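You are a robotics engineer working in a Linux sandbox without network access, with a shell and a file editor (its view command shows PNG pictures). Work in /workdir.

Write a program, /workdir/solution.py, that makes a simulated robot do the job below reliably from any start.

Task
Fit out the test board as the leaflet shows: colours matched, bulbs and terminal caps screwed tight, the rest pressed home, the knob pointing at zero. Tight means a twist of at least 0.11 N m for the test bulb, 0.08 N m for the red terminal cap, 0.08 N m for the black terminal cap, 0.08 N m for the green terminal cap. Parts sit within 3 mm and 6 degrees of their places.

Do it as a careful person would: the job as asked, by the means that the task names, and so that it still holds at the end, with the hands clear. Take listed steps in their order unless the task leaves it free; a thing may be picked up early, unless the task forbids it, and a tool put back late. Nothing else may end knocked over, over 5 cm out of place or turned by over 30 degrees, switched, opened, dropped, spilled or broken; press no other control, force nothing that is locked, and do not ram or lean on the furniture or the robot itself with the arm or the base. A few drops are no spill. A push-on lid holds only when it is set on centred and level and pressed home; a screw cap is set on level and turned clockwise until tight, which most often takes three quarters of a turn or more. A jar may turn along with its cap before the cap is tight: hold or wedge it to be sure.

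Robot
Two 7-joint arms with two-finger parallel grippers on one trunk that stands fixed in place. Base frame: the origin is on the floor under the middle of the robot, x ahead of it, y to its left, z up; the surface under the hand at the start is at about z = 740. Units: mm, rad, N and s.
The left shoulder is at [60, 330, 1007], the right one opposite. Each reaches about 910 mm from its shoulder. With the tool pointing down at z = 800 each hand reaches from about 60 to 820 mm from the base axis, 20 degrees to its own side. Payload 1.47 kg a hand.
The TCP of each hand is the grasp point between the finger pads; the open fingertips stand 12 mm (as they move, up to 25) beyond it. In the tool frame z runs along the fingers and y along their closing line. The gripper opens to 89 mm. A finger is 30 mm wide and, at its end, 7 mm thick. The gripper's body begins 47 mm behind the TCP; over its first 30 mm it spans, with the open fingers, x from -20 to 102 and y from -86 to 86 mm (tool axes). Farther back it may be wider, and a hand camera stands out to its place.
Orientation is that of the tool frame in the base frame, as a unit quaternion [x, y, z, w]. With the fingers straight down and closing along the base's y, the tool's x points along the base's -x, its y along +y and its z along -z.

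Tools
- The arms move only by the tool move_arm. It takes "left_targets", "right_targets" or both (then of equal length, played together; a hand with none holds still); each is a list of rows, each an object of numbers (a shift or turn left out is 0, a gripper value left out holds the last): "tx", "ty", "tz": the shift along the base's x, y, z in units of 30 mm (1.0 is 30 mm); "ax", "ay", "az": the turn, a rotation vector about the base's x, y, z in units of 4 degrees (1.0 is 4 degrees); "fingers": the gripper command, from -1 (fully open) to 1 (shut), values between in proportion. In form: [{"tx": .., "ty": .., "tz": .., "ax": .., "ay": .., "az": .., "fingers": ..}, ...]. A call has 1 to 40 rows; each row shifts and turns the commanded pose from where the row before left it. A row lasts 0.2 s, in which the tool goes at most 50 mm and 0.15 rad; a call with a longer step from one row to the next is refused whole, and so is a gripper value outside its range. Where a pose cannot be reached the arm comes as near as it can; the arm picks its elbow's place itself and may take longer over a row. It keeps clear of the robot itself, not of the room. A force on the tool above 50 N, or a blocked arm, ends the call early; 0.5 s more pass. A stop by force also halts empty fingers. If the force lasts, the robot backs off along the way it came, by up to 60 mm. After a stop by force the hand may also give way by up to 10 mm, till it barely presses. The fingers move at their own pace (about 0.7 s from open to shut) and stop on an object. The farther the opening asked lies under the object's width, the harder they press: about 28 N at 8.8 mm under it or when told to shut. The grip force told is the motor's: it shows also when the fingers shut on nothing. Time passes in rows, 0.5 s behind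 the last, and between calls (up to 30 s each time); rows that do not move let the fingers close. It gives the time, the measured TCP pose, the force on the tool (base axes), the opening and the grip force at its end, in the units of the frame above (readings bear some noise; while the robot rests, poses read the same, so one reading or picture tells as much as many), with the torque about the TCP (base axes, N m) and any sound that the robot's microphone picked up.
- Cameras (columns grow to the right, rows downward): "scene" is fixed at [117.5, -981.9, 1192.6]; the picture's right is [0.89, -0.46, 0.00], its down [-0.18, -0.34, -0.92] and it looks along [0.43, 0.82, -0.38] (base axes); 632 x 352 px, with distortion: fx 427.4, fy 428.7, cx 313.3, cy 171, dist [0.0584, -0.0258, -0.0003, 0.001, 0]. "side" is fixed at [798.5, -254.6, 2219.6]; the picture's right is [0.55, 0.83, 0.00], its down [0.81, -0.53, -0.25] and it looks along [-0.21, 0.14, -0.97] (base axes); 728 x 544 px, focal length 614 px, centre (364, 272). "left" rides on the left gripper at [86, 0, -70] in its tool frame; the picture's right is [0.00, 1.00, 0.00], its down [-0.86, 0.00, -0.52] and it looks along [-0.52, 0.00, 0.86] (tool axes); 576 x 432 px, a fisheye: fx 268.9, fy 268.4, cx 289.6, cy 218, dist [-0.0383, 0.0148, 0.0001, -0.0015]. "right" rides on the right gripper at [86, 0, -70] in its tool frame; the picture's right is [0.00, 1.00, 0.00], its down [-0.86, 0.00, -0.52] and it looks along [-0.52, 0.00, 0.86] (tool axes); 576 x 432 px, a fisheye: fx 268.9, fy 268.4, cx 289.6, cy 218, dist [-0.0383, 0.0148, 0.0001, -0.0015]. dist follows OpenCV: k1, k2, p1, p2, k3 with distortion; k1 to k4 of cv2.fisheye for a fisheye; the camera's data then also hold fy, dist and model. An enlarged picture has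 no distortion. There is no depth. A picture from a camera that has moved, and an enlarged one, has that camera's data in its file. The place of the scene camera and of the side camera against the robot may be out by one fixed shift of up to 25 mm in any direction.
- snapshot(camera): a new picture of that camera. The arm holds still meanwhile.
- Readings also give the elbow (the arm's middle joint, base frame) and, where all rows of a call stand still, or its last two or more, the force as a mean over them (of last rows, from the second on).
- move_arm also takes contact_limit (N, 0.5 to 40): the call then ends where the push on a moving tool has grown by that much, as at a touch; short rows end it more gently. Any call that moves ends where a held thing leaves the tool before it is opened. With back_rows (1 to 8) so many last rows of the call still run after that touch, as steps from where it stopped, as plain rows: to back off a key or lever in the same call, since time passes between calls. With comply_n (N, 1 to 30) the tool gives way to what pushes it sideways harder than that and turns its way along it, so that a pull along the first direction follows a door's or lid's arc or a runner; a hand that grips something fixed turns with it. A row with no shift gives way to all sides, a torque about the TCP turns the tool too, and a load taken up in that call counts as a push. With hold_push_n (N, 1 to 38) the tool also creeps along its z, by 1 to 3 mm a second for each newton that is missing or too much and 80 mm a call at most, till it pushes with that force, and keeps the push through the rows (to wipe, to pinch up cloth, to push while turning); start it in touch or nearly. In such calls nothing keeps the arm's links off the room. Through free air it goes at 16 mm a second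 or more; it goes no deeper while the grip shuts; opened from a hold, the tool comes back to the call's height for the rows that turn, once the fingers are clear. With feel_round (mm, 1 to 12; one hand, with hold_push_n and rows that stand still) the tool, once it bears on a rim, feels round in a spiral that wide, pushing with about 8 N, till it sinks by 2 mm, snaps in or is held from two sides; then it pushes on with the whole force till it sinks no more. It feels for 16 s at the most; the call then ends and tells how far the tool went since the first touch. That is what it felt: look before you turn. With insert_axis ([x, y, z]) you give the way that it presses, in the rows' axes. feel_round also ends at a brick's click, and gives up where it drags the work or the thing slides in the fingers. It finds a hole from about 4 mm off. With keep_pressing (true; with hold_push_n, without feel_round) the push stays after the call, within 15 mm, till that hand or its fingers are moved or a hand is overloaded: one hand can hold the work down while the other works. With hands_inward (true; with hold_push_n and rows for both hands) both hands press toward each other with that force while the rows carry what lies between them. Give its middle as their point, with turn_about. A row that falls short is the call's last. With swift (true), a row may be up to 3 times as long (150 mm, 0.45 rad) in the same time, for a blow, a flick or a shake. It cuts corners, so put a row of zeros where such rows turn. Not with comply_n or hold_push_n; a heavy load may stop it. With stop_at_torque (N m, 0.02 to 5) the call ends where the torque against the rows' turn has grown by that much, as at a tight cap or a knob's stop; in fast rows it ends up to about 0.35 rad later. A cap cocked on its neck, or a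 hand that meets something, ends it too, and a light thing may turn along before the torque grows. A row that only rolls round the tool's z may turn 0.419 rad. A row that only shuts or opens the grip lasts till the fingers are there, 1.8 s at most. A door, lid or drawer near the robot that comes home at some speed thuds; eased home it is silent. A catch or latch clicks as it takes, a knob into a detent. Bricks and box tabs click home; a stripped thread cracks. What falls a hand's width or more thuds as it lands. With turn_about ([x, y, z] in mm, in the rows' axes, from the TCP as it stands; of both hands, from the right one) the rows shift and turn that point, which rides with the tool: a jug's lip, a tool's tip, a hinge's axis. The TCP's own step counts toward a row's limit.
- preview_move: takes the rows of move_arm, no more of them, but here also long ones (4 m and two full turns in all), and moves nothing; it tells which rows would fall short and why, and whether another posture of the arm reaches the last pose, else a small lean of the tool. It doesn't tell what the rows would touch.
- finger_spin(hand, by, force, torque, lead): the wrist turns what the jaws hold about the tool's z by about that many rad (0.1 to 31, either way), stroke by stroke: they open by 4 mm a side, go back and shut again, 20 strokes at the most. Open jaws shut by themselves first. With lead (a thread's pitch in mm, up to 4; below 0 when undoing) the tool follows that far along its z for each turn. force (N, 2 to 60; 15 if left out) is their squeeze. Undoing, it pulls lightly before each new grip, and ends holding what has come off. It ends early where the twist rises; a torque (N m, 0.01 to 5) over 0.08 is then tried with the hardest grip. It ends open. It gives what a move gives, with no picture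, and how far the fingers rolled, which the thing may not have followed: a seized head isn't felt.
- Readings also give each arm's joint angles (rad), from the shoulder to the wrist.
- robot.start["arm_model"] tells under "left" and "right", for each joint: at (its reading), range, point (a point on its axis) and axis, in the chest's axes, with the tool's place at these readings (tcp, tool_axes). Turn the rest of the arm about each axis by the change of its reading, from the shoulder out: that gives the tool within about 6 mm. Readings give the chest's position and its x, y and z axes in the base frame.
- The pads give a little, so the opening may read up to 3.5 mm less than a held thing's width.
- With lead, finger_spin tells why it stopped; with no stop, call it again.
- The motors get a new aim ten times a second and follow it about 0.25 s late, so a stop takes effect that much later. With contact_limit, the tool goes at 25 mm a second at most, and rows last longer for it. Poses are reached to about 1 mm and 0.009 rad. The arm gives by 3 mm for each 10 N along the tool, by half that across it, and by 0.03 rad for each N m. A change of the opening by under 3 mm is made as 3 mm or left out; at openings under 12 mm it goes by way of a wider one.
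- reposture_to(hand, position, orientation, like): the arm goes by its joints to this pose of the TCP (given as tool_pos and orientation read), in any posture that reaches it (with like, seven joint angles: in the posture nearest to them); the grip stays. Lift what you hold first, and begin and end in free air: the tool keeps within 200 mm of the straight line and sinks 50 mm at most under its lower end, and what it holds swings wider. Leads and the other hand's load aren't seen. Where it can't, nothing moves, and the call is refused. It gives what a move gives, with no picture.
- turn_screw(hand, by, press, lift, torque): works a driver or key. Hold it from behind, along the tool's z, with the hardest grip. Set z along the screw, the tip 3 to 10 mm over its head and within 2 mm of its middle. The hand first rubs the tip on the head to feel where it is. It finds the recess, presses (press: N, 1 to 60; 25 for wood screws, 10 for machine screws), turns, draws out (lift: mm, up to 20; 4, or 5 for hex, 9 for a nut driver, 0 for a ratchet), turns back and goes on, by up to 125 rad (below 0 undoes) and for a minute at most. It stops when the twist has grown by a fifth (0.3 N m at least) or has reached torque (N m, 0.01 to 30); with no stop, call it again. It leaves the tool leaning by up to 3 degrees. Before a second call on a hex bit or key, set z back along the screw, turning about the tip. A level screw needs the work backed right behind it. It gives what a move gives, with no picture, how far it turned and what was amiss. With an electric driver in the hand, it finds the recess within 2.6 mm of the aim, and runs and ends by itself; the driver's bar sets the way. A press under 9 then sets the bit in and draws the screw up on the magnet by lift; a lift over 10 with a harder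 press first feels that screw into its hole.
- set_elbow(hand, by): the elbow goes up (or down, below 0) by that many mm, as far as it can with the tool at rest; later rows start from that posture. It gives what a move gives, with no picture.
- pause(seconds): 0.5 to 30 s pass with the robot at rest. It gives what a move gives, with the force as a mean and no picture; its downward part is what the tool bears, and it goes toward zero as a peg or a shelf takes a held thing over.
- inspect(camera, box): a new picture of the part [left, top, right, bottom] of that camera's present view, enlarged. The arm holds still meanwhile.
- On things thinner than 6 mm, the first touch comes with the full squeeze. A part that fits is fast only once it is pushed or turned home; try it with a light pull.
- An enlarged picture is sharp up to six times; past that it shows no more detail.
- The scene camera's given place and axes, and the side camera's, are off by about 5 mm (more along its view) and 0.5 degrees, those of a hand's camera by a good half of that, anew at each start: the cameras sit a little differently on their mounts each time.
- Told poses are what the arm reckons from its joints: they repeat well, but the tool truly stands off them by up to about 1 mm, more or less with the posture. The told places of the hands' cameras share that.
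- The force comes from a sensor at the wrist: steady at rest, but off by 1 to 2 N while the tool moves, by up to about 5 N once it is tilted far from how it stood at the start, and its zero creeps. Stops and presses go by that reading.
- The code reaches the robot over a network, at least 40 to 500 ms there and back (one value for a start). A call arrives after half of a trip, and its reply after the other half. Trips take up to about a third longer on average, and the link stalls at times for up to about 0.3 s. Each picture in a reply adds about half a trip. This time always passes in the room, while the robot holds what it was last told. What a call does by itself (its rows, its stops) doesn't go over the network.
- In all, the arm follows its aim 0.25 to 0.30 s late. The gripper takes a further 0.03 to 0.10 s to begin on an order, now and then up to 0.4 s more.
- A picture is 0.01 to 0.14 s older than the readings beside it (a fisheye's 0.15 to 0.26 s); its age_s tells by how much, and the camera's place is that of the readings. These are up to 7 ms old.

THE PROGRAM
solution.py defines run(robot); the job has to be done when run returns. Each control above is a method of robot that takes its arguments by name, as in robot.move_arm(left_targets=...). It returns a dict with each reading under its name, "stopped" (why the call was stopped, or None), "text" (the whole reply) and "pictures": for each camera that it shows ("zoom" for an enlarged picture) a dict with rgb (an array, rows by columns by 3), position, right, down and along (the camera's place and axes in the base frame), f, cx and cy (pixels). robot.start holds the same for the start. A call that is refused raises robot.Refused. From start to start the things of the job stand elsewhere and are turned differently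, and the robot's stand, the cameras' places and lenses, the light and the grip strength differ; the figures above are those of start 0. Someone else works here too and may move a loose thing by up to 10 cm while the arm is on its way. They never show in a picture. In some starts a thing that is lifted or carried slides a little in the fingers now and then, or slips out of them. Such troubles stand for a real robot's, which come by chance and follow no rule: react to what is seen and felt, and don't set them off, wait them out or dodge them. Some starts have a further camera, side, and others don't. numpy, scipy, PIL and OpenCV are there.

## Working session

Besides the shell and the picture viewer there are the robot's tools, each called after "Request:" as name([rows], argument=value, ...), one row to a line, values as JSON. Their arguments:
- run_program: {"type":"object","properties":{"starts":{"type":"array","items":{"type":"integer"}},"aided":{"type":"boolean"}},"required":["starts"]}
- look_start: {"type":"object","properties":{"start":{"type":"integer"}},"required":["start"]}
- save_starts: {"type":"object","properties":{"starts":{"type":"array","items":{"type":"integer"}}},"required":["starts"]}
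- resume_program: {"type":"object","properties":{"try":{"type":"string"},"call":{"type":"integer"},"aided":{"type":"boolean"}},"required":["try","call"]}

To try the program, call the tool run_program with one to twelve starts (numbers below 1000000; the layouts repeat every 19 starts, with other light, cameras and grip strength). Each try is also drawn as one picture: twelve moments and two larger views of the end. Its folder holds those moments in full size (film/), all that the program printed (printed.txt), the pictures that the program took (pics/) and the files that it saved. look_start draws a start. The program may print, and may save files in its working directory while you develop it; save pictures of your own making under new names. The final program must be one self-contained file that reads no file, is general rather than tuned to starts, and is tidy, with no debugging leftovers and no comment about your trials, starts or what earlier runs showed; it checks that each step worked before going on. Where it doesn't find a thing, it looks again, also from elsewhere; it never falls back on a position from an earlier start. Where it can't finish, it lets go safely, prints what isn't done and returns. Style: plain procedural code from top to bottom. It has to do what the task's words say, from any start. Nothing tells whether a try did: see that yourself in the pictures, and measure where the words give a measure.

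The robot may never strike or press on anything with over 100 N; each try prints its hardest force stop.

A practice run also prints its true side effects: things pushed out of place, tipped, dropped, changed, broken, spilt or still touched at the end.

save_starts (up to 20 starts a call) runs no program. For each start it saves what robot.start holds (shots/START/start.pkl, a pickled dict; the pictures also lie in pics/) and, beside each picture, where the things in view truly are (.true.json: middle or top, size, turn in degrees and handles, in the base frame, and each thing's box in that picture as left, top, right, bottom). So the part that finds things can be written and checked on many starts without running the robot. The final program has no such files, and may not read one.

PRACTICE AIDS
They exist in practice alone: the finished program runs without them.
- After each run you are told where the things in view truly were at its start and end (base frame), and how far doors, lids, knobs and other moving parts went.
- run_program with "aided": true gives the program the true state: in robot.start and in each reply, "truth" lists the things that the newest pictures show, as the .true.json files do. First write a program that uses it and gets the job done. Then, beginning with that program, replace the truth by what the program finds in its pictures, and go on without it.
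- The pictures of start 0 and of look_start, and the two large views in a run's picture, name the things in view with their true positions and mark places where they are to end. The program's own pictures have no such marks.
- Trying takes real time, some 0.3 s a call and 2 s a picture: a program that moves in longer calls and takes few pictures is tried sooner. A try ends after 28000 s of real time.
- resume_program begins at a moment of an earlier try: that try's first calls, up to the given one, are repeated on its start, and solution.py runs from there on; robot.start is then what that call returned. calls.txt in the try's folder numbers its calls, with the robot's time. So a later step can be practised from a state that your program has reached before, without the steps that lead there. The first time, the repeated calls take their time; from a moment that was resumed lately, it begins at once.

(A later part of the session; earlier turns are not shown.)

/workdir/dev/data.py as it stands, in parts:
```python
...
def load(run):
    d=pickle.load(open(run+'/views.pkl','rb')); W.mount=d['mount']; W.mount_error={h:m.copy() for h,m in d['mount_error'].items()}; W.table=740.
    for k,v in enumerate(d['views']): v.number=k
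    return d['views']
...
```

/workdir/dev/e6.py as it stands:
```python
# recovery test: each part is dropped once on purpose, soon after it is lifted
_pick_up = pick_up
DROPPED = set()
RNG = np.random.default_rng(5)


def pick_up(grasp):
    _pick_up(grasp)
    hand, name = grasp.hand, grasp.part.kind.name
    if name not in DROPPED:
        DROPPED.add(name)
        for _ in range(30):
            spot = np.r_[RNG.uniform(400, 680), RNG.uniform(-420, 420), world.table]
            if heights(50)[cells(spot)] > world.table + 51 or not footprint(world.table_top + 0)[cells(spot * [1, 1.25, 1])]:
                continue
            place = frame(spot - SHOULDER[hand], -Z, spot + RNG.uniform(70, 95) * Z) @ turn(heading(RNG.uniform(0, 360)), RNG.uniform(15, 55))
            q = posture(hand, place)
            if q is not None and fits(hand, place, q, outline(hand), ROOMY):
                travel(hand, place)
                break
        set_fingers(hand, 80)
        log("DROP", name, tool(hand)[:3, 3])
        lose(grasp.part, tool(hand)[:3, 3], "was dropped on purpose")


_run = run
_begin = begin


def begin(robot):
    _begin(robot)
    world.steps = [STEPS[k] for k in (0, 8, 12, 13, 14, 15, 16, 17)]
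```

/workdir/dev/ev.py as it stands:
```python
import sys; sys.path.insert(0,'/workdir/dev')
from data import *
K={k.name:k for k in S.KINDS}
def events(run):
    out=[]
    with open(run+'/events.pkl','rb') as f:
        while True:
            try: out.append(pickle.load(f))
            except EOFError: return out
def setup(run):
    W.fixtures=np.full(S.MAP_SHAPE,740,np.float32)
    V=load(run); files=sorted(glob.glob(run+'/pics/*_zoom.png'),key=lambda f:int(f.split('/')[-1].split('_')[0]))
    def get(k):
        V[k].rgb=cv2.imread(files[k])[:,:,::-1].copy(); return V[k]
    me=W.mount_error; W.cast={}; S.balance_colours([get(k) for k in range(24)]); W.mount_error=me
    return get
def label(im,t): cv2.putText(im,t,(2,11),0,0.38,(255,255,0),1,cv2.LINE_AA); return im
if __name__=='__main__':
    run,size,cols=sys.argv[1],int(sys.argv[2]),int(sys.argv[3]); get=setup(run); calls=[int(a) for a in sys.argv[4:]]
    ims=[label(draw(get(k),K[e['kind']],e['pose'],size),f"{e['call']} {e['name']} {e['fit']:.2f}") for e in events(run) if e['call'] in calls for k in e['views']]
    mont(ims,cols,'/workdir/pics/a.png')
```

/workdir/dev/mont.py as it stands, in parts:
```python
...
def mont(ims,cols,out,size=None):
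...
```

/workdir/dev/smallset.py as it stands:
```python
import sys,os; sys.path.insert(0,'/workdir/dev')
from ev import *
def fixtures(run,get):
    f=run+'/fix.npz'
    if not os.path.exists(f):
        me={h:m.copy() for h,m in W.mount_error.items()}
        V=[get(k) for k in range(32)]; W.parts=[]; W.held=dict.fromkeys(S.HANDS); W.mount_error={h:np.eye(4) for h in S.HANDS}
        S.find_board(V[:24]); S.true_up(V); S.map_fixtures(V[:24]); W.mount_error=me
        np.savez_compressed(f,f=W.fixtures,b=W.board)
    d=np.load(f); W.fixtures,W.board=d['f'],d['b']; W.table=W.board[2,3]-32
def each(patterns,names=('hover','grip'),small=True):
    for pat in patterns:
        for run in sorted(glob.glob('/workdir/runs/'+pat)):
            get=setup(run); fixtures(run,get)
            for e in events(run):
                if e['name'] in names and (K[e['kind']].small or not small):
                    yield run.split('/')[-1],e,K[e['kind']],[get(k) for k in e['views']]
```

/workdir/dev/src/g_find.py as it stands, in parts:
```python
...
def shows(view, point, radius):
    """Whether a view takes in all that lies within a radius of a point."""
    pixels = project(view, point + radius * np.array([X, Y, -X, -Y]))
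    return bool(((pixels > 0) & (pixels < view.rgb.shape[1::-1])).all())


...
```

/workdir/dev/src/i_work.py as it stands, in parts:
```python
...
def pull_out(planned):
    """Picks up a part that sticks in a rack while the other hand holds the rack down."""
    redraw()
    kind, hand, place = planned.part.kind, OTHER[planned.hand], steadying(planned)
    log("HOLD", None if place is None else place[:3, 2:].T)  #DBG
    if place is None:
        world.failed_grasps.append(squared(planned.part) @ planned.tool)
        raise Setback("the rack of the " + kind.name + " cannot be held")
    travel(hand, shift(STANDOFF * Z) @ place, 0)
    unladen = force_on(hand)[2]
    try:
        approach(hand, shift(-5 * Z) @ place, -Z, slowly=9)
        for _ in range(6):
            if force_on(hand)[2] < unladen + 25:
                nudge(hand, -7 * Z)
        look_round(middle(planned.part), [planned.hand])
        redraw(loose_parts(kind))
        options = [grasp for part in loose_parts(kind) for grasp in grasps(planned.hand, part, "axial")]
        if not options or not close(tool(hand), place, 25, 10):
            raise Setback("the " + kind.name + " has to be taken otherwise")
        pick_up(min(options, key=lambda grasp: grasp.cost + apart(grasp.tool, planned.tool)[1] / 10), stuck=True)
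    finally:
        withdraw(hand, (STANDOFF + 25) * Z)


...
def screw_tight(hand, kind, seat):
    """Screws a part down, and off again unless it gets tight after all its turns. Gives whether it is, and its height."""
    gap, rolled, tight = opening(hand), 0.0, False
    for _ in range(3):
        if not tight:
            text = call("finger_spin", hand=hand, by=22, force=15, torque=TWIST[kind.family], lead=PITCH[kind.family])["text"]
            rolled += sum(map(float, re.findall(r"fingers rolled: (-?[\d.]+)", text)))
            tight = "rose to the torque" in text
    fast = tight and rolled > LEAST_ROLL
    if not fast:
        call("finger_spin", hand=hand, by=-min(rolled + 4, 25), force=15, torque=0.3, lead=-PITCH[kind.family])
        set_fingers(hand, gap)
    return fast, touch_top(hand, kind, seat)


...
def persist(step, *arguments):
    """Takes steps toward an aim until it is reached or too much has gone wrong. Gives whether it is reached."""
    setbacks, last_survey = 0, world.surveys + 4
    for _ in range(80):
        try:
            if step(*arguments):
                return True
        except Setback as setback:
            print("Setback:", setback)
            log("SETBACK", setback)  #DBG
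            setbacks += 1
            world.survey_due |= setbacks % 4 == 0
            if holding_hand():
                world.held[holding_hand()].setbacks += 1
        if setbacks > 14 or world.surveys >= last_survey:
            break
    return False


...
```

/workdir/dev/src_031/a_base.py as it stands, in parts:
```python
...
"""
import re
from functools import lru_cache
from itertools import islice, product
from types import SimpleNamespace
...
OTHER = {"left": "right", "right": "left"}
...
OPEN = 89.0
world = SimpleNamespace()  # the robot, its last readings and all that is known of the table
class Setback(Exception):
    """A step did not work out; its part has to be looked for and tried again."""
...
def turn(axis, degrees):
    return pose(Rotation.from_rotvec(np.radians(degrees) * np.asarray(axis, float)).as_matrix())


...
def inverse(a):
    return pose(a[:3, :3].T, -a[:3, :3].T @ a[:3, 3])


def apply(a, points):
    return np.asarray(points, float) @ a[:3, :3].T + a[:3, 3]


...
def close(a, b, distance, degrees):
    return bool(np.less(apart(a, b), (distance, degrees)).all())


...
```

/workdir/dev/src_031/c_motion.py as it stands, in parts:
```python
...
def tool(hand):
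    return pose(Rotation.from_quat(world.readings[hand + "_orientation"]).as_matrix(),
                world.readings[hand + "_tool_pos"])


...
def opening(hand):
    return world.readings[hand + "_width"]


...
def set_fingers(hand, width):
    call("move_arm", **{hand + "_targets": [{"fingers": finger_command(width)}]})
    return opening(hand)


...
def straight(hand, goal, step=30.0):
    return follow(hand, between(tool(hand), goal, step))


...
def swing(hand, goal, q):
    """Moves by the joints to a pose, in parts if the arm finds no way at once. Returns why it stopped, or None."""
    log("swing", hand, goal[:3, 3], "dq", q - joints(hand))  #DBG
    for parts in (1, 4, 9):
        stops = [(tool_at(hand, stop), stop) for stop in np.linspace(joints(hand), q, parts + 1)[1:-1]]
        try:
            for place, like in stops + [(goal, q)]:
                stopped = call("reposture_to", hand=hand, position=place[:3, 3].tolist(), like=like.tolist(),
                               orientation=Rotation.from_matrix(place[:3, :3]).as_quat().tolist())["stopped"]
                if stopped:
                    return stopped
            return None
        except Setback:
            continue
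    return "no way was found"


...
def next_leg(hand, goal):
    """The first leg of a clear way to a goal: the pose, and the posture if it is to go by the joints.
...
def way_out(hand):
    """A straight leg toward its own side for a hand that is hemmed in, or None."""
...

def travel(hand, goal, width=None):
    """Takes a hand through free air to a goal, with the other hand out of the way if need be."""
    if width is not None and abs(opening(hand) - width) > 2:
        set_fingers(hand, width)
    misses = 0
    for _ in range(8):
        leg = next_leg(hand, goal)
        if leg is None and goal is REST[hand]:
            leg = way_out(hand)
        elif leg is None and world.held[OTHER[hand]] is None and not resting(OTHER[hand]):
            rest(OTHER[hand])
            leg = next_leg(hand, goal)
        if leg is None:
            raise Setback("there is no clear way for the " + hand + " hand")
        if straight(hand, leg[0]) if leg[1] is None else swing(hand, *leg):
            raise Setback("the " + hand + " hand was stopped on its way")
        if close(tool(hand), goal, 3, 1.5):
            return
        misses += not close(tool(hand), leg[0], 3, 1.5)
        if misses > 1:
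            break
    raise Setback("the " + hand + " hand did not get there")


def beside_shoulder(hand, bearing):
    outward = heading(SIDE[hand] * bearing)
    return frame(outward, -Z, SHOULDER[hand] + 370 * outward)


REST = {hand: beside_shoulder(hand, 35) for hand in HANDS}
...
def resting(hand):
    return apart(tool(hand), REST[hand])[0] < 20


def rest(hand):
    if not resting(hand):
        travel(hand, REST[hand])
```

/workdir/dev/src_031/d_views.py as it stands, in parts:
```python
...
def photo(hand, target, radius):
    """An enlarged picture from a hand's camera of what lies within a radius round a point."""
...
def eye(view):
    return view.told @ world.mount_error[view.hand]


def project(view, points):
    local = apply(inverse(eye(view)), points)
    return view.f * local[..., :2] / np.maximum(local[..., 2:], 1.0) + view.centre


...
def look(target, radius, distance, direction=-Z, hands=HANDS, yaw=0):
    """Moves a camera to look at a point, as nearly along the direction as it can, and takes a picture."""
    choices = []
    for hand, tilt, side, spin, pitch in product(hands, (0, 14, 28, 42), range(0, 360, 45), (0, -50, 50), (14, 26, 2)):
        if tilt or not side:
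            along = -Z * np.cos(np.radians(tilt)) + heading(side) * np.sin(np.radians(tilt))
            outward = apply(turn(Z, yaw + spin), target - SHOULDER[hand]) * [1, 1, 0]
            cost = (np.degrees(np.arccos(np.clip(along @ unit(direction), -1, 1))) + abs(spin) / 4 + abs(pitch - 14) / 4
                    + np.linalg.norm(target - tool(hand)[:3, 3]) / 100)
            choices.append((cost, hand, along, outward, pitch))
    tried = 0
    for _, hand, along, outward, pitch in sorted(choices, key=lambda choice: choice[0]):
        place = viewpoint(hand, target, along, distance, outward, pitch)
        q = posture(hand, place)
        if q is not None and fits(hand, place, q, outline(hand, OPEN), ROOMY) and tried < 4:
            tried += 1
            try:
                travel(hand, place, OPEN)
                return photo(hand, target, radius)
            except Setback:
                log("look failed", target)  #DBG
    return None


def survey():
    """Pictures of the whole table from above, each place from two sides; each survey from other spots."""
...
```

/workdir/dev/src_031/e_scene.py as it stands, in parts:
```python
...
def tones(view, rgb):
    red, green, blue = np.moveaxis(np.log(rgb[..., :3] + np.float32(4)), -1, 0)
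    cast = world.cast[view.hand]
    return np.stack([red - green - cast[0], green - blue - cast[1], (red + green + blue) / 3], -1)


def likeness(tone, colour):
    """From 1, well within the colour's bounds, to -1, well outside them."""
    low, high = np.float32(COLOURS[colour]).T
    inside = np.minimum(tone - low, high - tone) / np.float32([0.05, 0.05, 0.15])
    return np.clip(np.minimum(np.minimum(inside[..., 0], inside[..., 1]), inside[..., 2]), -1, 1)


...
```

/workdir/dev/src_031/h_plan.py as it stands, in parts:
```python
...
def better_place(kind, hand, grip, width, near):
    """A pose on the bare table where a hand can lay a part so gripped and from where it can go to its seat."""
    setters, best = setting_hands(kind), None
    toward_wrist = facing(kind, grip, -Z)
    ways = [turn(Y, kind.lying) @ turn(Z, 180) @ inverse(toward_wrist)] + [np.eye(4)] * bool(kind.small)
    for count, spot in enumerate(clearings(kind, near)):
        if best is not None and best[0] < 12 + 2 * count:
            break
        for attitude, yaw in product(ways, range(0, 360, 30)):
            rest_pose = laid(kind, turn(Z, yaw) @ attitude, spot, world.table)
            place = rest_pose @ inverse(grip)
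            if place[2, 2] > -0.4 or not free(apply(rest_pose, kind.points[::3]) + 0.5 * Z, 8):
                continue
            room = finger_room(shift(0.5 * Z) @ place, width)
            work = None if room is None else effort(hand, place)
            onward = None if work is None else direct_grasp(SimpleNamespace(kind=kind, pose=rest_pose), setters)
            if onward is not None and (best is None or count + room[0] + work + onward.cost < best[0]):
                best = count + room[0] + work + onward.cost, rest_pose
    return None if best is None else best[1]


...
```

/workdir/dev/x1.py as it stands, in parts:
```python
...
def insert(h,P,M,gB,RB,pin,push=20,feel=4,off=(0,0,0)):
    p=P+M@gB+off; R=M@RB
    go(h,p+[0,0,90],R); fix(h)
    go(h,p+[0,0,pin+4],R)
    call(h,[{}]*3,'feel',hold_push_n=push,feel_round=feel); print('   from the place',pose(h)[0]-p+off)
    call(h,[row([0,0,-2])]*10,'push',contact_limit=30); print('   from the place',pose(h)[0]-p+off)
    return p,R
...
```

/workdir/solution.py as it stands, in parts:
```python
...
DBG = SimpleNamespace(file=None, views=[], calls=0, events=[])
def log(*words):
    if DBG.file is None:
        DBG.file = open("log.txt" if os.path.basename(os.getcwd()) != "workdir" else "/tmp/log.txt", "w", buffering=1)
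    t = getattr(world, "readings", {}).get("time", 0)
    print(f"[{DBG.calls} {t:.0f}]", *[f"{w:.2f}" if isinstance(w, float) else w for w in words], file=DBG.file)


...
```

View /workdir/pics/a.png

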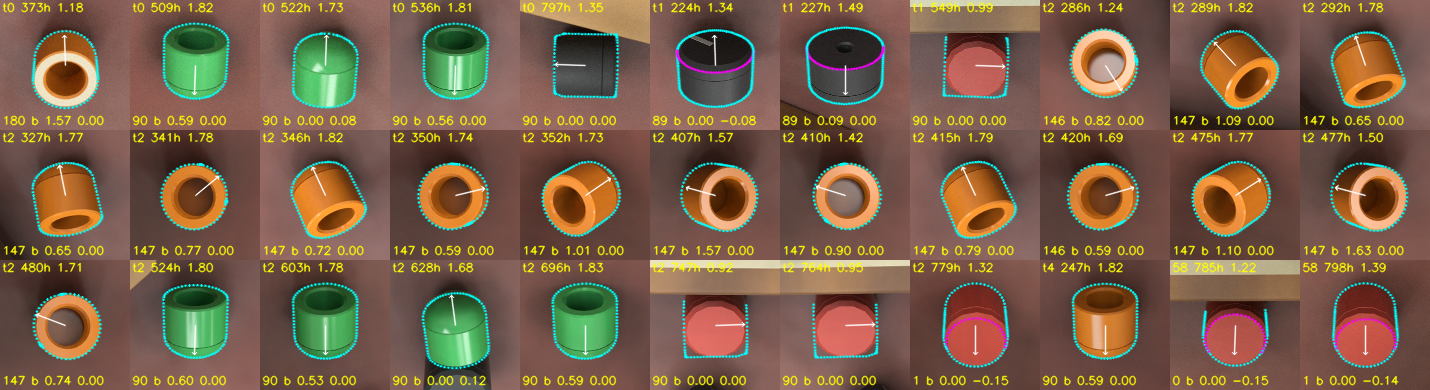

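```bash
cd /workdir && python3 - <<'EOF'
p='dev/src/h_plan.py'; s=open(p).read()
s=s.replace("+ [np.eye(4)] * bool(kind.small)","+ [np.eye(4), turn(X, 180)] * bool(kind.small)")
open(p,'w').write(s)

p='dev/src/c_motion.py'; s=open(p).read()
old=s[s.index('def travel'):s.index('def beside_shoulder')]
new='''def clear_leg(hand, goal):
    """The next leg toward a goal. Where there is none, the hands first go back to where they rest."""
    if goal is REST[hand]:
        return next_leg(hand, goal) or way_out(hand)
    leg = next_leg(hand, goal)
    for idle in (OTHER[hand], hand, OTHER[hand]):
        if leg is None and (idle == hand or world.held[idle] is None) and not resting(idle):
            with suppress(Setback):
                rest(idle)
            leg = next_leg(hand, goal)
    return leg


def travel(hand, goal, width=None):
    """Takes a hand through free air to a goal."""
    if width is not None and abs(opening(hand) - width) > 2:
        set_fingers(hand, width)
    misses = 0
    for _ in range(8):
        leg = clear_leg(hand, goal)
        if leg is None:
            raise Setback("there is no clear way for the " + hand + " hand")
        if straight(hand, leg[0]) if leg[1] is None else swing(hand, *leg):
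            raise Setback("the " + hand + " hand was stopped on its way")
        if close(tool(hand), goal, 3, 1.5):
            return
        misses += not close(tool(hand), leg[0], 3, 1.5)
        if misses > 1:
            break
    raise Setback("the " + hand + " hand did not get there")


'''
s=s.replace(old,new)
s=s.replace('''        try:
            for place, like in stops + [(goal, q)]:''','''        with suppress(Setback):
            for place, like in stops + [(goal, q)]:''').replace('''            return None
        except Setback:
            continue
''','''            return None
''')
open(p,'w').write(s)

p='dev/src/d_views.py'; s=open(p).read()
s=s.replace('''            try:
                travel(hand, place, OPEN)
                return photo(hand, target, radius)
            except Setback:
                log("look failed", target)  #DBG
''','''            with suppress(Setback):
                travel(hand, place, OPEN)
                return photo(hand, target, radius)
            log("look failed", target)  #DBG
''')
open(p,'w').write(s)

p='dev/src/a_base.py'; s=open(p).read()
s=s.replace("import re\n","import re\nfrom contextlib import suppress\n")
open(p,'w').write(s)

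p='dev/src/i_work.py'; s=open(p).read()
s=s.replace('''    for _ in range(3):
        if not tight:
            text''','''    for _ in range(6):
        if not tight and rolled < 40:
            text''')
s=s.replace('''        except Setback as setback:
            print("Setback:", setback)
            log("SETBACK", setback)  #DBG''','''        except (Setback, ValueError) as setback:  # the second comes of a picture that offers nothing to fit
            print("Setback:", setback)
            log("SETBACK", setback, "" if isinstance(setback, Setback) else traceback.format_exc())  #DBG''')
open(p,'w').write(s)
EOF
cat dev/build.py; python3 dev/build.py final && python3 -m pyflakes solution.py; python3 dev/build.py
export OMP_NUM_THREADS=1; python3 dev/evaldet.py runs/025_start57 runs/025_start58 runs/025_start59 runs/025_start60 runs/025_start62 runs/031_start90 runs/031_start61 > /tmp/e0.txt 2>&1 & python3 dev/evaldet.py runs/031_start63 runs/031_start64 runs/031_start65 runs/031_start66 runs/031_start67 runs/031_start68 > /tmp/e1.txt 2>&1; wait; cat /tmp/e0.txt /tmp/e1.txt
```

```text
import sys,glob,re
final='final' in sys.argv
s=''.join(open(f).read() for f in sorted(glob.glob('/workdir/dev/src/*.py')))
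if final: s=''.join(l for l in s.splitlines(True) if '#DBG' not in l)
else:
    for a in sys.argv[1:]: s+='\n\n'+open(a).read()
    s+=open('/workdir/dev/dbg.py').read()
open('/workdir/solution.py','w').write(s)
compile(s,'solution.py','exec'); print(len(s.splitlines()),'lines')
2239 lines
2323 lines
57 18 47 median [-0.2  0.   0.5] bad [] minfit []
58 18 50 median [0.1 0.1 0.3] bad [('yellow capacitor', [0.1, -0.1, 2.9])] minfit []
59 18 45 median [ 0.8  0.7 -0.6] bad [] minfit []
60 18 42 median [ 0.1  0.  -0.1] bad [('yellow capacitor', [-0.3, 0.1, 2.9])] minfit []
62 18 31 median [ 0.1 -0.2 -0.2] bad [] minfit []
90 18 41 median [-0.1 -0.7  0.2] bad [('black capacitor', [-3.3, 5.2, -1.8])] minfit [('black capacitor', 0.52)]
61 18 45 median [-0.1 -0.1  0.3] bad [] minfit []
63 18 44 median [ 0.1 -1.   0.1] bad [] minfit []
64 18 50 median [ 0.2 -0.6  0.1] bad [('fuse', [-0.5, -1.1, 2.5]), ('fuse', [-0.3, -2.4, -0.1]), ('knob', [0.1, -2.1, 0.5])] minfit []
65 18 52 median [-0.3 -0.2  0.5] bad [('bulb', [-2.1, -1.7, 1.9]), ('link', [1.4, 2.2, -0.0]), ('link', [1.0, 2.0, 0.1])] minfit []
66 18 30 median [0.6 0.3 0.3] bad [] minfit []
67 18 42 median [ 0.3 -0.1 -0.2] bad [] minfit []
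68 18 43 median [-0.2 -0.1  0.2] bad [] minfit []
python3.13: No module named pyflakes
```

```bash
cd /workdir && sed -i 's/^def pick_up(grasp):/def pick_up(grasp, stuck=False):/; s/^    _pick_up(grasp)/    _pick_up(grasp, stuck)/; s/(0, 8, 12, 13, 14, 15, 16, 17)/(8, 12, 13, 14, 15, 16, 17)/' dev/e6.py && python3 dev/build.py dev/e6.py
```

```text
2357 lines
```

Request:
run_program(starts=[0,1,2,5])

```text
start 0: the program ran to its end; ended at 1970 s after 811 calls; force stops 0; side effects: none; picture: runs/033_start0/film.png
truly, at the start (base frame, mm): test bulb middle [682.0, 314.0, 759.0], turned 134.0 degrees; test bulb middle [727.0, 92.0, 759.0], turned 22.0 degrees; fuse carrier middle [353.0, -230.0, 752.0], turned 28.0 degrees; fuse carrier middle [809.0, -402.0, 752.0], turned -63.0 degrees; black capacitor middle [352.0, 219.0, 752.0], turned 66.0 degrees; shorting link middle [377.0, -90.0, 746.0], turned 131.0 degrees; yellow capacitor middle [750.0, 236.0, 753.0], turned -98.0 degrees; shorting link middle [383.0, 406.0, 746.0], turned 158.0 degrees; blue capacitor middle [312.0, 41.0, 755.0], turned 123.0 degrees; shorting link middle [584.0, 431.0, 746.0], turned 65.0 degrees; red capacitor middle [533.0, 172.0, 756.0], turned 55.0 degrees; shorting link middle [512.0, 399.0, 746.0], turned 169.0 degrees; regulator knob middle [403.0, -356.0, 749.0], turned -16.0 degrees; orange lens middle [678.0, -295.0, 748.0], turned -98.0 degrees; green lens middle [505.0, -600.0, 748.0], turned -159.0 degrees; red terminal cap middle [533.0, -312.0, 749.0], turned 167.0 degrees
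truly, at the end (base frame, mm): test bulb middle [682.0, 314.0, 759.0], turned 134.0 degrees; test bulb middle [727.0, 92.0, 759.0], turned 22.0 degrees; fuse carrier middle [353.0, -230.0, 752.0], turned 28.0 degrees; fuse carrier middle [809.0, -402.0, 752.0], turned -63.0 degrees; black capacitor middle [352.0, 219.0, 752.0], turned 66.0 degrees; shorting link middle [377.0, -90.0, 746.0], turned 131.0 degrees; yellow capacitor middle [750.0, 236.0, 753.0], turned -98.0 degrees; shorting link middle [383.0, 406.0, 746.0], turned 158.0 degrees; blue capacitor middle [312.0, 41.0, 755.0], turned 123.0 degrees; shorting link middle [447.0, 93.0, 793.0], turned 90.0 degrees; red capacitor middle [533.0, 172.0, 756.0], turned 55.0 degrees; shorting link middle [512.0, 399.0, 746.0], turned 169.0 degrees; regulator knob middle [517.0, -149.0, 786.0], turned -91.0 degrees; orange lens middle [467.0, -327.0, 748.0], turned -78.0 degrees; green lens middle [499.0, -211.0, 783.0], turned -36.0 degrees; red terminal cap middle [451.0, -127.0, 791.0], turned 144.0 degrees
Setback: the link was dropped on purpose
Setback: the knob was dropped on purpose
Setback: there is no clear way for the right hand
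Setback: there is no clear way for the right hand
Setback: there is no clear way for the right hand
Setback: the orange lens could not be picked up
Setback: the orange lens was dropped on purpose
Setback: the orange lens had to be dragged free
Setback: the orange lens has to be taken otherwise
Setback: the orange lens had to be dragged free
Setback: the green lens was dropped on purpose
Setback: the red terminal cap was dropped on purpose
Setback: there is no clear way for the right hand
Setback: there is no clear way for the right hand
Setback: there is no clear way for the right hand
Setback: the black terminal cap was dropped on purpose
Setback: the black terminal cap has to be taken otherwise
Setback: the green terminal cap was dropped on purpose
Not done: orange lens
cpu 181

start 1: the program ran to its end; ended at 2021 s after 968 calls; force stops 0; side effects: tb knob on the floor; tb terminal red on the floor; tb terminal green on the floor; picture: runs/033_start1/film.png
truly, at the start (base frame, mm): test bulb middle [853.0, 258.0, 759.0], turned 64.0 degrees; test bulb middle [779.0, 150.0, 759.0], turned -40.0 degrees; fuse carrier middle [553.0, -390.0, 752.0], turned 111.0 degrees; fuse carrier middle [467.0, -291.0, 752.0], turned -52.0 degrees; black capacitor middle [699.0, 126.0, 752.0], turned -105.0 degrees; shorting link middle [447.0, 69.0, 746.0], turned -75.0 degrees; yellow capacitor middle [601.0, 135.0, 753.0], turned 96.0 degrees; shorting link middle [778.0, 391.0, 746.0], turned 28.0 degrees; blue capacitor middle [813.0, 38.0, 755.0], turned 149.0 degrees; shorting link middle [564.0, 402.0, 746.0], turned -123.0 degrees; red capacitor middle [441.0, 185.0, 756.0], turned -59.0 degrees; shorting link middle [543.0, 107.0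, 746.0], turned -98.0 degrees; regulator knob middle [512.0, -465.0, 749.0], turned -40.0 degrees; orange lens middle [597.0, -490.0, 748.0], turned -23.0 degrees; green lens middle [622.0, -579.0, 748.0], turned 117.0 degrees; red terminal cap middle [586.0, -308.0, 749.0], turned -104.0 degrees
truly, at the end (base frame, mm): test bulb middle [853.0, 258.0, 759.0], turned 64.0 degrees; test bulb middle [779.0, 150.0, 759.0], turned -40.0 degrees; fuse carrier middle [553.0, -390.0, 752.0], turned 111.0 degrees; fuse carrier middle [467.0, -291.0, 752.0], turned -52.0 degrees; black capacitor middle [699.0, 126.0, 752.0], turned -105.0 degrees; shorting link middle [547.0, 43.0, 793.0], turned -90.0 degrees; yellow capacitor middle [601.0, 135.0, 753.0], turned 96.0 degrees; shorting link middle [778.0, 391.0, 746.0], turned 28.0 degrees; blue capacitor middle [813.0, 38.0, 755.0], turned 149.0 degrees; shorting link middle [564.0, 402.0, 746.0], turned -123.0 degrees; red capacitor middle [441.0, 185.0, 756.0], turned -59.0 degrees; shorting link middle [543.0, 107.0, 746.0], turned -98.0 degrees; regulator knob middle [1076.0, -283.0, 16.0], turned 132.0 degrees; orange lens middle [637.0, -261.0, 783.0], turned -1.0 degrees; green lens middle [599.0, -261.0, 783.0], turned -113.0 degrees; red terminal cap middle [180.0, -420.0, 9.0], turned -71.0 degrees
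Setback: the link was dropped on purpose
Setback: the knob was dropped on purpose
Setback: the orange lens was dropped on purpose
Setback: the green lens was dropped on purpose
Setback: the green lens could not be picked up
Setback: the green lens slipped out of the fingers
Setback: the red terminal cap was dropped on purpose
Setback: the black terminal cap was dropped on purpose
Setback: the green terminal cap was dropped on purpose
Not done: knob, red terminal cap, green terminal cap
cpu 162

start 2: the program ran to its end; ended at 1339 s after 613 calls; force stops 0; side effects: none; picture: runs/033_start2/film.png
truly, at the start (base frame, mm): test bulb middle [674.0, 181.0, 759.0], turned 100.0 degrees; test bulb middle [634.0, 134.0, 759.0], turned 165.0 degrees; fuse carrier middle [639.0, -200.0, 752.0], turned -176.0 degrees; fuse carrier middle [678.0, -336.0, 752.0], turned 30.0 degrees; black capacitor middle [338.0, 50.0, 752.0], turned -125.0 degrees; shorting link middle [295.0, 348.0, 746.0], turned 68.0 degrees; yellow capacitor middle [532.0, 100.0, 753.0], turned 68.0 degrees; shorting link middle [670.0, 354.0, 746.0], turned -30.0 degrees; blue capacitor middle [323.0, -30.0, 755.0], turned -160.0 degrees; shorting link middle [293.0, -240.0, 746.0], turned -26.0 degrees; red capacitor middle [664.0, 40.0, 756.0], turned 143.0 degrees; shorting link middle [646.0, -42.0, 746.0], turned -165.0 degrees; regulator knob middle [379.0, -356.0, 749.0], turned -111.0 degrees; orange lens middle [737.0, -464.0, 748.0], turned 165.0 degrees; green lens middle [400.0, -501.0, 748.0], turned 86.0 degrees; red terminal cap middle [431.0, -308.0, 749.0], turned 144.0 degrees
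truly, at the end (base frame, mm): test bulb middle [674.0, 181.0, 759.0], turned 100.0 degrees; test bulb middle [634.0, 134.0, 759.0], turned 165.0 degrees; fuse carrier middle [639.0, -200.0, 752.0], turned -176.0 degrees; fuse carrier middle [678.0, -336.0, 752.0], turned 30.0 degrees; black capacitor middle [338.0, 50.0, 752.0], turned -125.0 degrees; shorting link middle [295.0, 348.0, 746.0], turned 68.0 degrees; yellow capacitor middle [532.0, 100.0, 753.0], turned 68.0 degrees; shorting link middle [341.0, 376.0, 746.0], turned 86.0 degrees; blue capacitor middle [323.0, -30.0, 755.0], turned -160.0 degrees; shorting link middle [397.0, 43.0, 793.0], turned 90.0 degrees; red capacitor middle [664.0, 40.0, 756.0], turned 143.0 degrees; shorting link middle [646.0, -42.0, 746.0], turned -165.0 degrees; regulator knob middle [467.0, -199.0, 786.0], turned -90.0 degrees; orange lens middle [487.0, -261.0, 783.0], turned 113.0 degrees; green lens middle [449.0, -261.0, 783.0], turned -135.0 degrees; red terminal cap middle [401.0, -177.0, 791.0], turned -17.0 degrees
Setback: the link was dropped on purpose
Setback: the knob was dropped on purpose
Setback: the knob could not be picked up
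Setback: the orange lens was dropped on purpose
Setback: the green lens was dropped on purpose
Setback: the red terminal cap was dropped on purpose
Setback: the black terminal cap was dropped on purpose
Setback: there is no clear way for the right hand
Setback: there is no clear way for the right hand
Setback: there is no clear way for the right hand
Setback: the green terminal cap was dropped on purpose
The board is fitted out.
cpu 121

start 5: the program ran to its end; ended at 1055 s after 495 calls; force stops 0; side effects: none; picture: runs/033_start5/film.png
truly, at the start (base frame, mm): test bulb middle [701.0, 327.0, 759.0], turned 106.0 degrees; test bulb middle [612.0, 217.0, 759.0], turned 49.0 degrees; fuse carrier middle [585.0, -514.0, 752.0], turned 58.0 degrees; fuse carrier middle [344.0, -332.0, 752.0], turned 151.0 degrees; black capacitor middle [740.0, 197.0, 752.0], turned -163.0 degrees; shorting link middle [360.0, 101.0, 746.0], turned 61.0 degrees; yellow capacitor middle [683.0, 418.0, 753.0], turned -89.0 degrees; shorting link middle [416.0, 216.0, 746.0], turned -34.0 degrees; blue capacitor middle [363.0, 13.0, 755.0], turned 95.0 degrees; shorting link middle [392.0, 478.0, 746.0], turned -146.0 degrees; red capacitor middle [526.0, 497.0, 756.0], turned 111.0 degrees; shorting link middle [342.0, 388.0, 746.0], turned 121.0 degrees; regulator knob middle [484.0, -317.0, 749.0], turned 73.0 degrees; orange lens middle [360.0, -89.0, 748.0], turned -173.0 degrees; green lens middle [573.0, -239.0, 748.0], turned -157.0 degrees; red terminal cap middle [347.0, -252.0, 749.0], turned 175.0 degrees
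truly, at the end (base frame, mm): test bulb middle [701.0, 327.0, 759.0], turned 106.0 degrees; test bulb middle [612.0, 217.0, 759.0], turned 49.0 degrees; fuse carrier middle [585.0, -514.0, 752.0], turned 58.0 degrees; fuse carrier middle [344.0, -332.0, 752.0], turned 151.0 degrees; black capacitor middle [740.0, 197.0, 752.0], turned -163.0 degrees; shorting link middle [386.0, 128.0, 746.0], turned -92.0 degrees; yellow capacitor middle [683.0, 418.0, 753.0], turned -89.0 degrees; shorting link middle [416.0, 216.0, 746.0], turned -34.0 degrees; blue capacitor middle [366.0, 13.0, 755.0], turned 5.0 degrees; shorting link middle [447.0, 143.0, 793.0], turned 90.0 degrees; red capacitor middle [526.0, 497.0, 756.0], turned 111.0 degrees; shorting link middle [342.0, 388.0, 746.0], turned 121.0 degrees; regulator knob middle [517.0, -99.0, 786.0], turned -89.0 degrees; orange lens middle [537.0, -161.0, 783.0], turned -136.0 degrees; green lens middle [499.0, -161.0, 783.0], turned -175.0 degrees; red terminal cap middle [451.0, -77.0, 791.0], turned -31.0 degrees
Setback: the link was dropped on purpose
Setback: the knob was dropped on purpose
Setback: the orange lens was dropped on purpose
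Setback: the orange lens has to be taken otherwise
Setback: the orange lens has to be taken otherwise
Setback: the green lens was dropped on purpose
Setback: the red terminal cap was dropped on purpose
Setback: the red terminal cap has to be taken otherwise
Setback: the black terminal cap was dropped on purpose
Setback: the black terminal cap has to be taken otherwise
Setback: the green terminal cap was dropped on purpose
The board is fitted out.
cpu 93
```

```bash
cd /workdir && grep -n "no clear way" runs/033_start0/log.txt | head -1; grep -B22 -A14 -m1 "no clear way" runs/033_start0/log.txt | grep -vE "maybe|examine|sink" | cut -c1-220; echo; grep -B8 -A8 -m1 "no clear way" runs/033_start2/log.txt | grep -vE "maybe|examine|sink" | cut -c1-220; cat dev/dbg_leg.py; head -5 runs/033_start0/calls.txt | cut -c1-300
```

```text
221:[150 329] SETBACK there is no clear way for the right hand 
[129 282]   seated link 1.69 [-0.16 -0.15 -0.15] [ 0.03 -0.12 -0.05]
[129 282] PICK knob right axial [ 403.33 -355.2   749.34] cost 4.22 z [ 0.  0. -1.] w 32.00 50.00
[130 284] swing right [ 403.06 -355.29  833.59] dq [-0.86 -0.62 -0.05  0.93  0.02 -0.32  0.65]
[132 287]   hover knob fit 1.08 1.39 moved [-0.31 -0.55 -0.28] [-0.06  0.4  -0.84]
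[133 293]    > move_arm right {'contact_limit': 5} [ 403.2 -355.3  768.3] F [-0.4, 0.1, -0.1] w 50.00 
[136 299] DROP knob [ 403.2 -355.4  828.6]
[136 299] SETBACK the knob was dropped on purpose 
[143 310]   stock black terminal cap [ 575.37 -287.67  749.3 ] 1.05 0.96 (np.float64(0.44699759544113), np.float64(0.12630016426117646))
[143 310]   stock green terminal cap [ 471.38 -517.67  749.43] 1.09 1.08 (np.float64(0.9486573916772055), np.float64(0.35198671629215156))
[143 310]   stock red terminal cap [ 533.11 -310.64  749.76] 1.05 1.00 (np.float64(0.552024935554467), np.float64(0.5148883816812777))
[143 310]   stock fuse [ 352.74 -229.37  752.2 ] 0.93 0.92 (np.float64(0.1881760455294597), np.float64(0.2734901896102047))
[143 310]   found knob [ 425.93 -411.25  749.59] axis [ 0. -0. -1.] share 0.78 fit 1.20
[143 310] PICK knob right foot [ 425.93 -411.25  749.59] cost 10.22 z [ 0. -0. -1.] w 31.79 49.79
[144 314] swing right [ 425.94 -410.86  841.66] dq [ 0.05  0.37 -0.19  0.14 -0.07 -0.5   1.09]
[146 316]   hover knob fit 1.20 1.41 moved [-0.23  0.35 -0.12] [ 0.27 -0.17 -0.13]
[147 322]    > move_arm right {'contact_limit': 5} [ 425.9 -411.2  777.1] F [-0.5, 0.0, -0.2] w 49.60 
[149 326] PASS knob right foot
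[149 326] swing right [ 363.09 -542.22 1007.  ] dq [-0.41 -0.26  0.02 -0.28  0.01  0.55 -1.05]
[150 329] SETBACK there is no clear way for the right hand 
[150 329] PASS knob right foot
[150 329] SETBACK there is no clear way for the right hand 
[150 329] PASS knob right foot
[150 329] SETBACK there is no clear way for the right hand 
[151 329]   grip knob right 1 fit 0.51 foot moved [-0.01 -0.   -0.93] turned [ 0.   -0.72 -0.  ] 
[151 329] PUT knob right [ 364.   -158.    759.04] z [ 0.  0. -1.]
[151 329] swing right [ 364.32 -157.81  832.26] dq [ 1.11  0.19  0.02  0.37  0.01 -0.57  0.19]
[153 334]   grip knob right 1 fit 0.89 foot moved [-0.08  0.   -0.16] turned [ 0.   -1.19  0.  ] 
[154 339]    > move_arm right {'contact_limit': 4} [ 365.2 -157.7  776.1] F [-0.4, -0.2, 2.4] w 31.60 
[156 343] swing right [ 363.09 -542.22 1007.  ] dq [-1.09 -0.19 -0.04 -0.37 -0.01  0.56 -0.2 ]
[158 347] swing left [ 239.12  157.21 1021.12] dq [ 1.35 -0.71  0.02  0.44  0.01  0.03 -0.  ]
[170 368] swing left [ 227.6   403.58 1021.12] dq [-0.83  0.07  0.07 -0.01  0.1  -0.06 -0.13]
[184 394] swing right [ 245.74  -99.73 1021.48] dq [ 1.48 -0.5   0.02  0.36  0.01 -0.1  -0.01]
[196 415] swing right [ 222.41 -356.63 1021.48] dq [-0.75 -0.12  0.05  0.01  0.07  0.11 -0.08]

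[417 827]   found black terminal cap [ 373.02 -333.51  748.94] axis [-0.  0. -1.] share 0.59 fit 1.16
[417 827] PICK black terminal cap right foot [ 373.02 -333.51  748.94] cost 14.27 z [-0.  0. -1.] w 18.70 36.70
[420 832]   hover black terminal cap fit 1.16 1.33 moved [-0.05 -0.12  0.08] [-0.11 -0.43 -0.35]
[421 838]    > move_arm right {'contact_limit': 5} [ 372.5 -333.2  776.3] F [-0.1, -0.2, -0.2] w 36.40 
[423 841] PASS black terminal cap right foot
[426 848] swing left [383.87 368.45 812.57] dq [ 0.65 -0.91 -0.89  0.11 -0.09 -0.09  0.72]
[427 850] swing left [ 363.09  542.22 1007.  ] dq [ 0.66 -0.92 -0.89  0.11 -0.09 -0.09  0.71]
[429 856] SETBACK there is no clear way for the right hand 
[429 856] PASS black terminal cap right foot
[429 856] SETBACK there is no clear way for the right hand 
[429 856] PASS black terminal cap right foot
[429 856] SETBACK there is no clear way for the right hand 
[430 856]   grip black terminal cap right 1 fit 0.40 foot moved [-0.33  0.    0.16] turned [0.   0.76 0.  ] 
[430 856] PUT black terminal cap right [ 322.   -144.    757.81] z [ 0. -0. -1.]
[430 856] swing right [ 321.59 -144.04  831.2 ] dq [ 1.44  0.11 -0.18  0.47 -0.07 -0.57  0.57]
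[432 860]   grip black terminal cap right 1 fit 0.83 foot moved [-0.36 -0.   -0.23] turned [ 0.    0.25 -0.  ] 
import sys; sys.argv=[sys.argv[0]]+sys.argv[1:]
src=open('/workdir/dev/dry.py').read().split('for n in map')[0]; exec(src)
import numpy as np
orig=S.travel
def travel(hand,goal,width=None):
    try: return orig(hand,goal,width)
    except S.Setback as e:
        print('FAIL',hand,e); 
        here=(S.tool(hand),S.joints(hand)); end=goal,S.posture(hand,goal)
        print(here[0][:3,3],here[1],end[0][:3,3],end[1])
        for rise in (0,150,200,250,300):
            up,over=(S.raised(hand,s,W.table+rise) for s in (here,end))
            for name,stops in enumerate(S.detours(hand,up,over)):
              stops=stops+[over]
              if stops[0] is None: print(rise,name,'none'); continue
              for a,b in zip([up]+stops,stops):
                count = int((np.abs(b[1] - a[1]) * [700, 700, 700, 600, 300, 300, 130]).max() / 20) + 3
                way = [(S.tool_at(hand, q), q) for q in np.linspace(a[1], b[1], count)]
                track = np.array([place[:3, 3] for place, _ in way])
                pts=S.outline(hand); o=S.OTHER[hand]; still=S.limb(o,S.tool(o),S.joints(o),S.outline(o))
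                print(rise,name,'dev',round(np.linalg.norm(track - np.linspace(track[0], track[-1], count), axis=1).max()),'sink',round(track[[0, -1], 2].min()-track[:, 2].min()),'fits',all(S.fits(hand,p,q,pts,12) for p,q in way),'gap',[round(S.gap_between_arms(S.limb(hand,p,q,pts),still)) for p,q in way[::4]])
        raise SystemExit
S.travel=travel
n=int(sys.argv[1]); S.DBG.file=open('/tmp/x.txt','w')
robot=F(n); S.begin(robot); load_scene(n)
for p in W.parts: p.fit=1.0
while W.steps:
    S.fit_part(W.steps[0][0]); W.steps.pop(0)
1 3.8 s reposture_to
2 7.9 s reposture_to
3 8.4 s inspect
4 11.7 s move_arm
5 12.2 s inspect
```

```bash
cd /workdir && grep -E "orange lens" runs/033_start0/log.txt | grep -vE "examine" | cut -c1-200 | head -60
```

```text
[70 137]     maybe  orange lens [ 677.91 -293.85  748.83] axis [ 0. -0.  1.] score 210.64 0.67 1.00 fit 1.70 pl 1.00 merit 1.70
[70 137]   found orange lens [ 677.91 -293.85  748.83] axis [ 0. -0.  1.] share 0.67 fit 1.70
[208 437]   stock orange lens [ 677.91 -293.85  748.83] 1.70 1.66 (np.float64(0.5026040495483357), np.float64(0.08761491721104521))
[254 536] PICK orange lens right axial [ 677.91 -293.85  748.83] cost 0.14 z [-0.  0. -1.] w 16.98 34.98
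[257 542]   hover orange lens fit 1.70 1.82 moved [-0.1  -0.12  0.04] [-0.03 -0.16  0.14]
[261 554] SETBACK the orange lens could not be picked up 
[268 565]     maybe  orange lens [ 750.24 -275.45  748.67] axis [-0.    0.01  1.  ] score 221.68 0.73 1.00 fit 1.63 pl 1.00 merit 1.63
[268 565]   found orange lens [ 750.24 -275.45  748.67] axis [-0.    0.01  1.  ] share 0.73 fit 1.63
[268 565] PICK orange lens right axial [ 750.24 -275.45  748.67] cost 2.07 z [ 0.   -0.01 -1.  ] w 16.91 34.91
[271 573]   hover orange lens fit 1.63 1.83 moved [ 0.39  0.34 -0.01] [-0.05 -0.02  0.49]
[278 598] DROP orange lens [ 472.4 -381.5  810. ]
[278 598] SETBACK the orange lens was dropped on purpose 
[391 815]     maybe  orange lens [ 449.29 -375.44  749.47] axis [-0.43 -0.33 -0.84] score 192.66 0.58 1.00 fit 1.16 pl 1.00 merit 1.16
[391 815]   found orange lens [ 449.29 -375.44  749.47] axis [-0.43 -0.33 -0.84] share 0.58 fit 1.16
[391 815] DRAG orange lens right [ 449.29 -375.44  749.47] [25.  0.  0.] [ 0.  0. -1.]
[396 843] SETBACK the orange lens had to be dragged free 
[403 853]     maybe  orange lens [ 628.21 -367.5   764.36] axis [ 0. -0.  1.] score 241.84 0.56 1.00 fit 0.12 pl 1.00 merit 0.11
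[403 853]     maybe T orange lens [ 626.29 -358.03  769.16] axis [-0.36  0.74  0.58] score 264.41 0.60 1.00 fit 0.03 pl 1.00 merit 0.03
[403 853]     maybe T orange lens [ 618.28 -365.2   781.28] axis [ 0.31 -0.79 -0.53] score 286.46 0.59 1.00 fit 0.04 pl 0.80 merit 0.03
[403 853]     maybe T orange lens [ 619.55 -364.98  779.45] axis [-0.29 -0.84  0.46] score 284.15 0.60 1.00 fit 0.05 pl 0.80 merit 0.04
[403 853]     maybe T orange lens [ 617.77 -362.86  782.2 ] axis [ 0.33  0.82 -0.48] score 286.91 0.58 1.00 fit 0.04 pl 0.80 merit 0.03
[403 853]     maybe T orange lens [ 623.26 -364.18  768.43] axis [-1.    0.02 -0.01] score 255.46 0.57 1.00 fit 0.02 pl 1.00 merit 0.01
[403 853]     maybe  orange lens [ 628.2  -359.55  764.35] axis [0. 0. 1.] score 250.74 0.58 1.00 fit 0.15 pl 1.00 merit 0.14
[403 853]     maybe T orange lens [ 627.86 -356.11  766.49] axis [-0.39  0.76  0.52] score 269.13 0.60 1.00 fit 0.04 pl 1.00 merit 0.04
[403 853]     maybe T orange lens [ 617.94 -369.    781.75] axis [ 0.34 -0.79 -0.51] score 285.82 0.59 1.00 fit 0.04 pl 0.80 merit 0.03
[403 853]     maybe T orange lens [ 621.03 -350.64  776.89] axis [ 0.33  0.8  -0.49] score 277.11 0.58 1.00 fit 0.04 pl 0.80 merit 0.03
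[403 853]     maybe T orange lens [ 626.03 -360.44  769.29] axis [-0.33 -0.78  0.54] score 261.17 0.60 1.00 fit 0.04 pl 1.00 merit 0.04
[403 853]     maybe T orange lens [ 625.69 -355.57  764.65] axis [-0.22  0.46 -0.86] score 258.64 0.58 1.00 fit -0.03 pl 1.00 merit -0.03
[403 853]     maybe  orange lens [ 474.37 -376.15  749.28] axis [ 0.18 -0.51 -0.84] score 168.91 0.56 1.00 fit 1.24 pl 1.00 merit 1.24
[403 853]   found orange lens [ 474.37 -376.15  749.28] axis [ 0.18 -0.51 -0.84] share 0.56 fit 1.24
[403 853] PICK orange lens left foot [ 474.37 -376.15  749.28] cost 16.75 z [ 0.18 -0.51 -0.84] w 17.00 35.00
[408 868]   hover orange lens fit 1.24 1.00 moved [-3.13 -1.5   0.06] [  0.04  -0.02 -49.22]
[408 868] SETBACK the orange lens has to be taken otherwise 
[458 960]   stock orange lens [ 471.24 -377.65  749.34] 1.24 0.91 (np.float64(2.969228796910434), np.float64(5.6072961106660255))
[458 960] DRAG orange lens right [ 471.24 -377.65  749.34] [-8.68 49.24  0.  ] [ 0.  0. -1.]
[463 1009] SETBACK the orange lens had to be dragged free 
[535 1148]     maybe  orange lens [ 636.5  -351.75  748.32] axis [0. 0. 1.] score 129.44 0.36 1.00 fit 0.00 pl 0.62 merit 0.00
[535 1148]     maybe T orange lens [ 634.5  -357.39  756.64] axis [-0.16 -0.91  0.38] score 143.99 0.37 1.00 fit 0.16 pl 0.82 merit 0.13
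[535 1148]     maybe T orange lens [ 635.98 -352.7   753.27] axis [ 0.28  0.74 -0.61] score 142.83 0.37 1.00 fit 0.25 pl 0.24 merit 0.06
[535 1148]     maybe T orange lens [ 634.1  -357.21  757.45] axis [ 0.39 -0.64 -0.66] score 145.72 0.36 1.00 fit 0.09 pl 0.46 merit 0.04
[535 1148]     maybe T orange lens [ 633.4  -355.16  758.36] axis [-0.01  1.    0.02] score 138.76 0.37 1.00 fit 0.12 pl 0.81 merit 0.09
[535 1148]     maybe T orange lens [ 633.63 -353.33  758.1 ] axis [-0.26  0.83  0.48] score 145.17 0.36 1.00 fit 0.11 pl 0.90 merit 0.10
[593 1272]     maybe  orange lens [ 577.75 -393.25  748.32] axis [0. 0. 1.] score 156.51 0.43 1.00 fit 0.00 pl 0.62 merit 0.00
[593 1272]     maybe T orange lens [ 565.2  -388.34  764.48] axis [-0.26  0.83  0.49] score 263.99 0.61 1.00 fit 0.08 pl 0.99 merit 0.08
[593 1272]     maybe T orange lens [ 563.98 -391.9   766.65] axis [-0.3  -0.78  0.55] score 268.43 0.61 1.00 fit 0.09 pl 1.00 merit 0.09
[593 1272]     maybe T orange lens [ 567.02 -392.16  760.97] axis [ 0.3  -0.78 -0.55] score 262.54 0.61 1.00 fit 0.08 pl 0.92 merit 0.07
[593 1272]     maybe T orange lens [ 573.97 -392.96  751.3 ] axis [ 0.98 -0.    0.18] score 247.87 0.61 1.00 fit 0.17 pl 0.40 merit 0.06
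[593 1272]     maybe T orange lens [ 565.83 -389.05  763.11] axis [ 0.3   0.72 -0.63] score 265.95 0.61 1.00 fit 0.08 pl 1.00 merit 0.08
[593 1272]     maybe  orange lens [ 577.75 -393.    748.32] axis [0. 0. 1.] score 155.57 0.43 1.00 fit 0.00 pl 0.62 merit 0.00
[593 1272]     maybe T orange lens [ 565.29 -388.31  764.21] axis [-0.26  0.83  0.5 ] score 263.49 0.60 1.00 fit 0.08 pl 0.99 merit 0.08
[593 1272]     maybe T orange lens [ 564.57 -391.01  765.62] axis [-0.34 -0.7   0.63] score 264.71 0.60 1.00 fit 0.08 pl 1.00 merit 0.08
[593 1272]     maybe T orange lens [ 566.6  -395.21  761.69] axis [ 0.26 -0.82 -0.51] score 262.16 0.60 1.00 fit 0.07 pl 0.95 merit 0.07
[593 1272]     maybe T orange lens [ 574.67 -394.19  753.27] axis [ 1.   -0.02  0.06] score 247.42 0.61 1.00 fit -0.07 pl 0.53 merit -0.04
[593 1272]     maybe T orange lens [ 565.68 -392.04  763.6 ] axis [ 0.29  0.78 -0.56] score 263.71 0.61 1.00 fit 0.07 pl 1.00 merit 0.07
[593 1272]     maybe  orange lens [ 613.29 -404.66  764.21] axis [0. 0. 1.] score 220.51 0.60 0.81 fit 0.18 pl 1.00 merit 0.16
[593 1272]     maybe T orange lens [ 599.69 -386.36  783.64] axis [-0.36 -0.76  0.55] score 292.48 0.60 0.93 fit -0.04 pl 0.80 merit -0.03
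[593 1272]     maybe T orange lens [ 598.17 -393.95  780.5 ] axis [-0.5   0.82  0.28] score 285.09 0.61 0.90 fit 0.09 pl 0.80 merit 0.07
[593 1272]     maybe T orange lens [ 600.85 -397.26  778.72] axis [ 0.36 -0.82 -0.45] score 285.64 0.60 0.93 fit 0.05 pl 0.80 merit 0.04
[593 1272]     maybe T orange lens [ 599.96 -393.5   781.06] axis [ 0.54  0.45 -0.71] score 288.14 0.60 0.93 fit 0.05 pl 0.80 merit 0.04
[593 1272]     maybe T orange lens [ 600.05 -397.02  780.37] axis [-0.17 -0.41 -0.89] score 276.01 0.60 0.87 fit 0.08 pl 0.80 merit 0.06
```

```bash
cd /workdir && cat > dev/at.py <<'EOF'
# crops of all views of a run (calls a..b) that show a spot, with the colour likeness beside
import sys; sys.path.insert(0,'/workdir/dev')
from smallset import *
run,a,b,colour=sys.argv[1],int(sys.argv[2]),int(sys.argv[3]),sys.argv[4]; spot=np.array([float(v) for v in sys.argv[5:8]])
get=setup(run); V=load(run); ims=[]
for k,v in enumerate(V):
    if a<=v.call<=b:
        v=get(k)
        if S.shows(v,spot,10):
            u=S.project(v,spot); r=22*v.f/S.apply(S.inverse(S.eye(v)),spot)[2]; size=140; s=size/(2*r)
            im=cv2.warpAffine(v.rgb,np.array([[s,0,size/2-s*u[0]],[0,s,size/2-s*u[1]]]),(size,size),flags=cv2.INTER_CUBIC)
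            l=np.uint8(127+127*S.likeness(S.tones(v,im),colour))
            ims+=[label(im.copy(),f"{v.call} {v.hand[0]}"),np.dstack([l]*3)]
mont(ims,10,'/workdir/pics/a.png')
EOF
python3 dev/build.py; python3 dev/at.py runs/033_start0 463 640 orange 467 -327 748; cp pics/a.png pics/b.png;  python3 dev/at.py runs/033_start0 278 391 orange 449 -375 748; python3 -c "
import cv2,numpy as np
cv2.imwrite('/workdir/pics/a.png',np.vstack([cv2.imread('/workdir/pics/'+n+'.png') for n in 'ab']))"
```

```text
2323 lines
```

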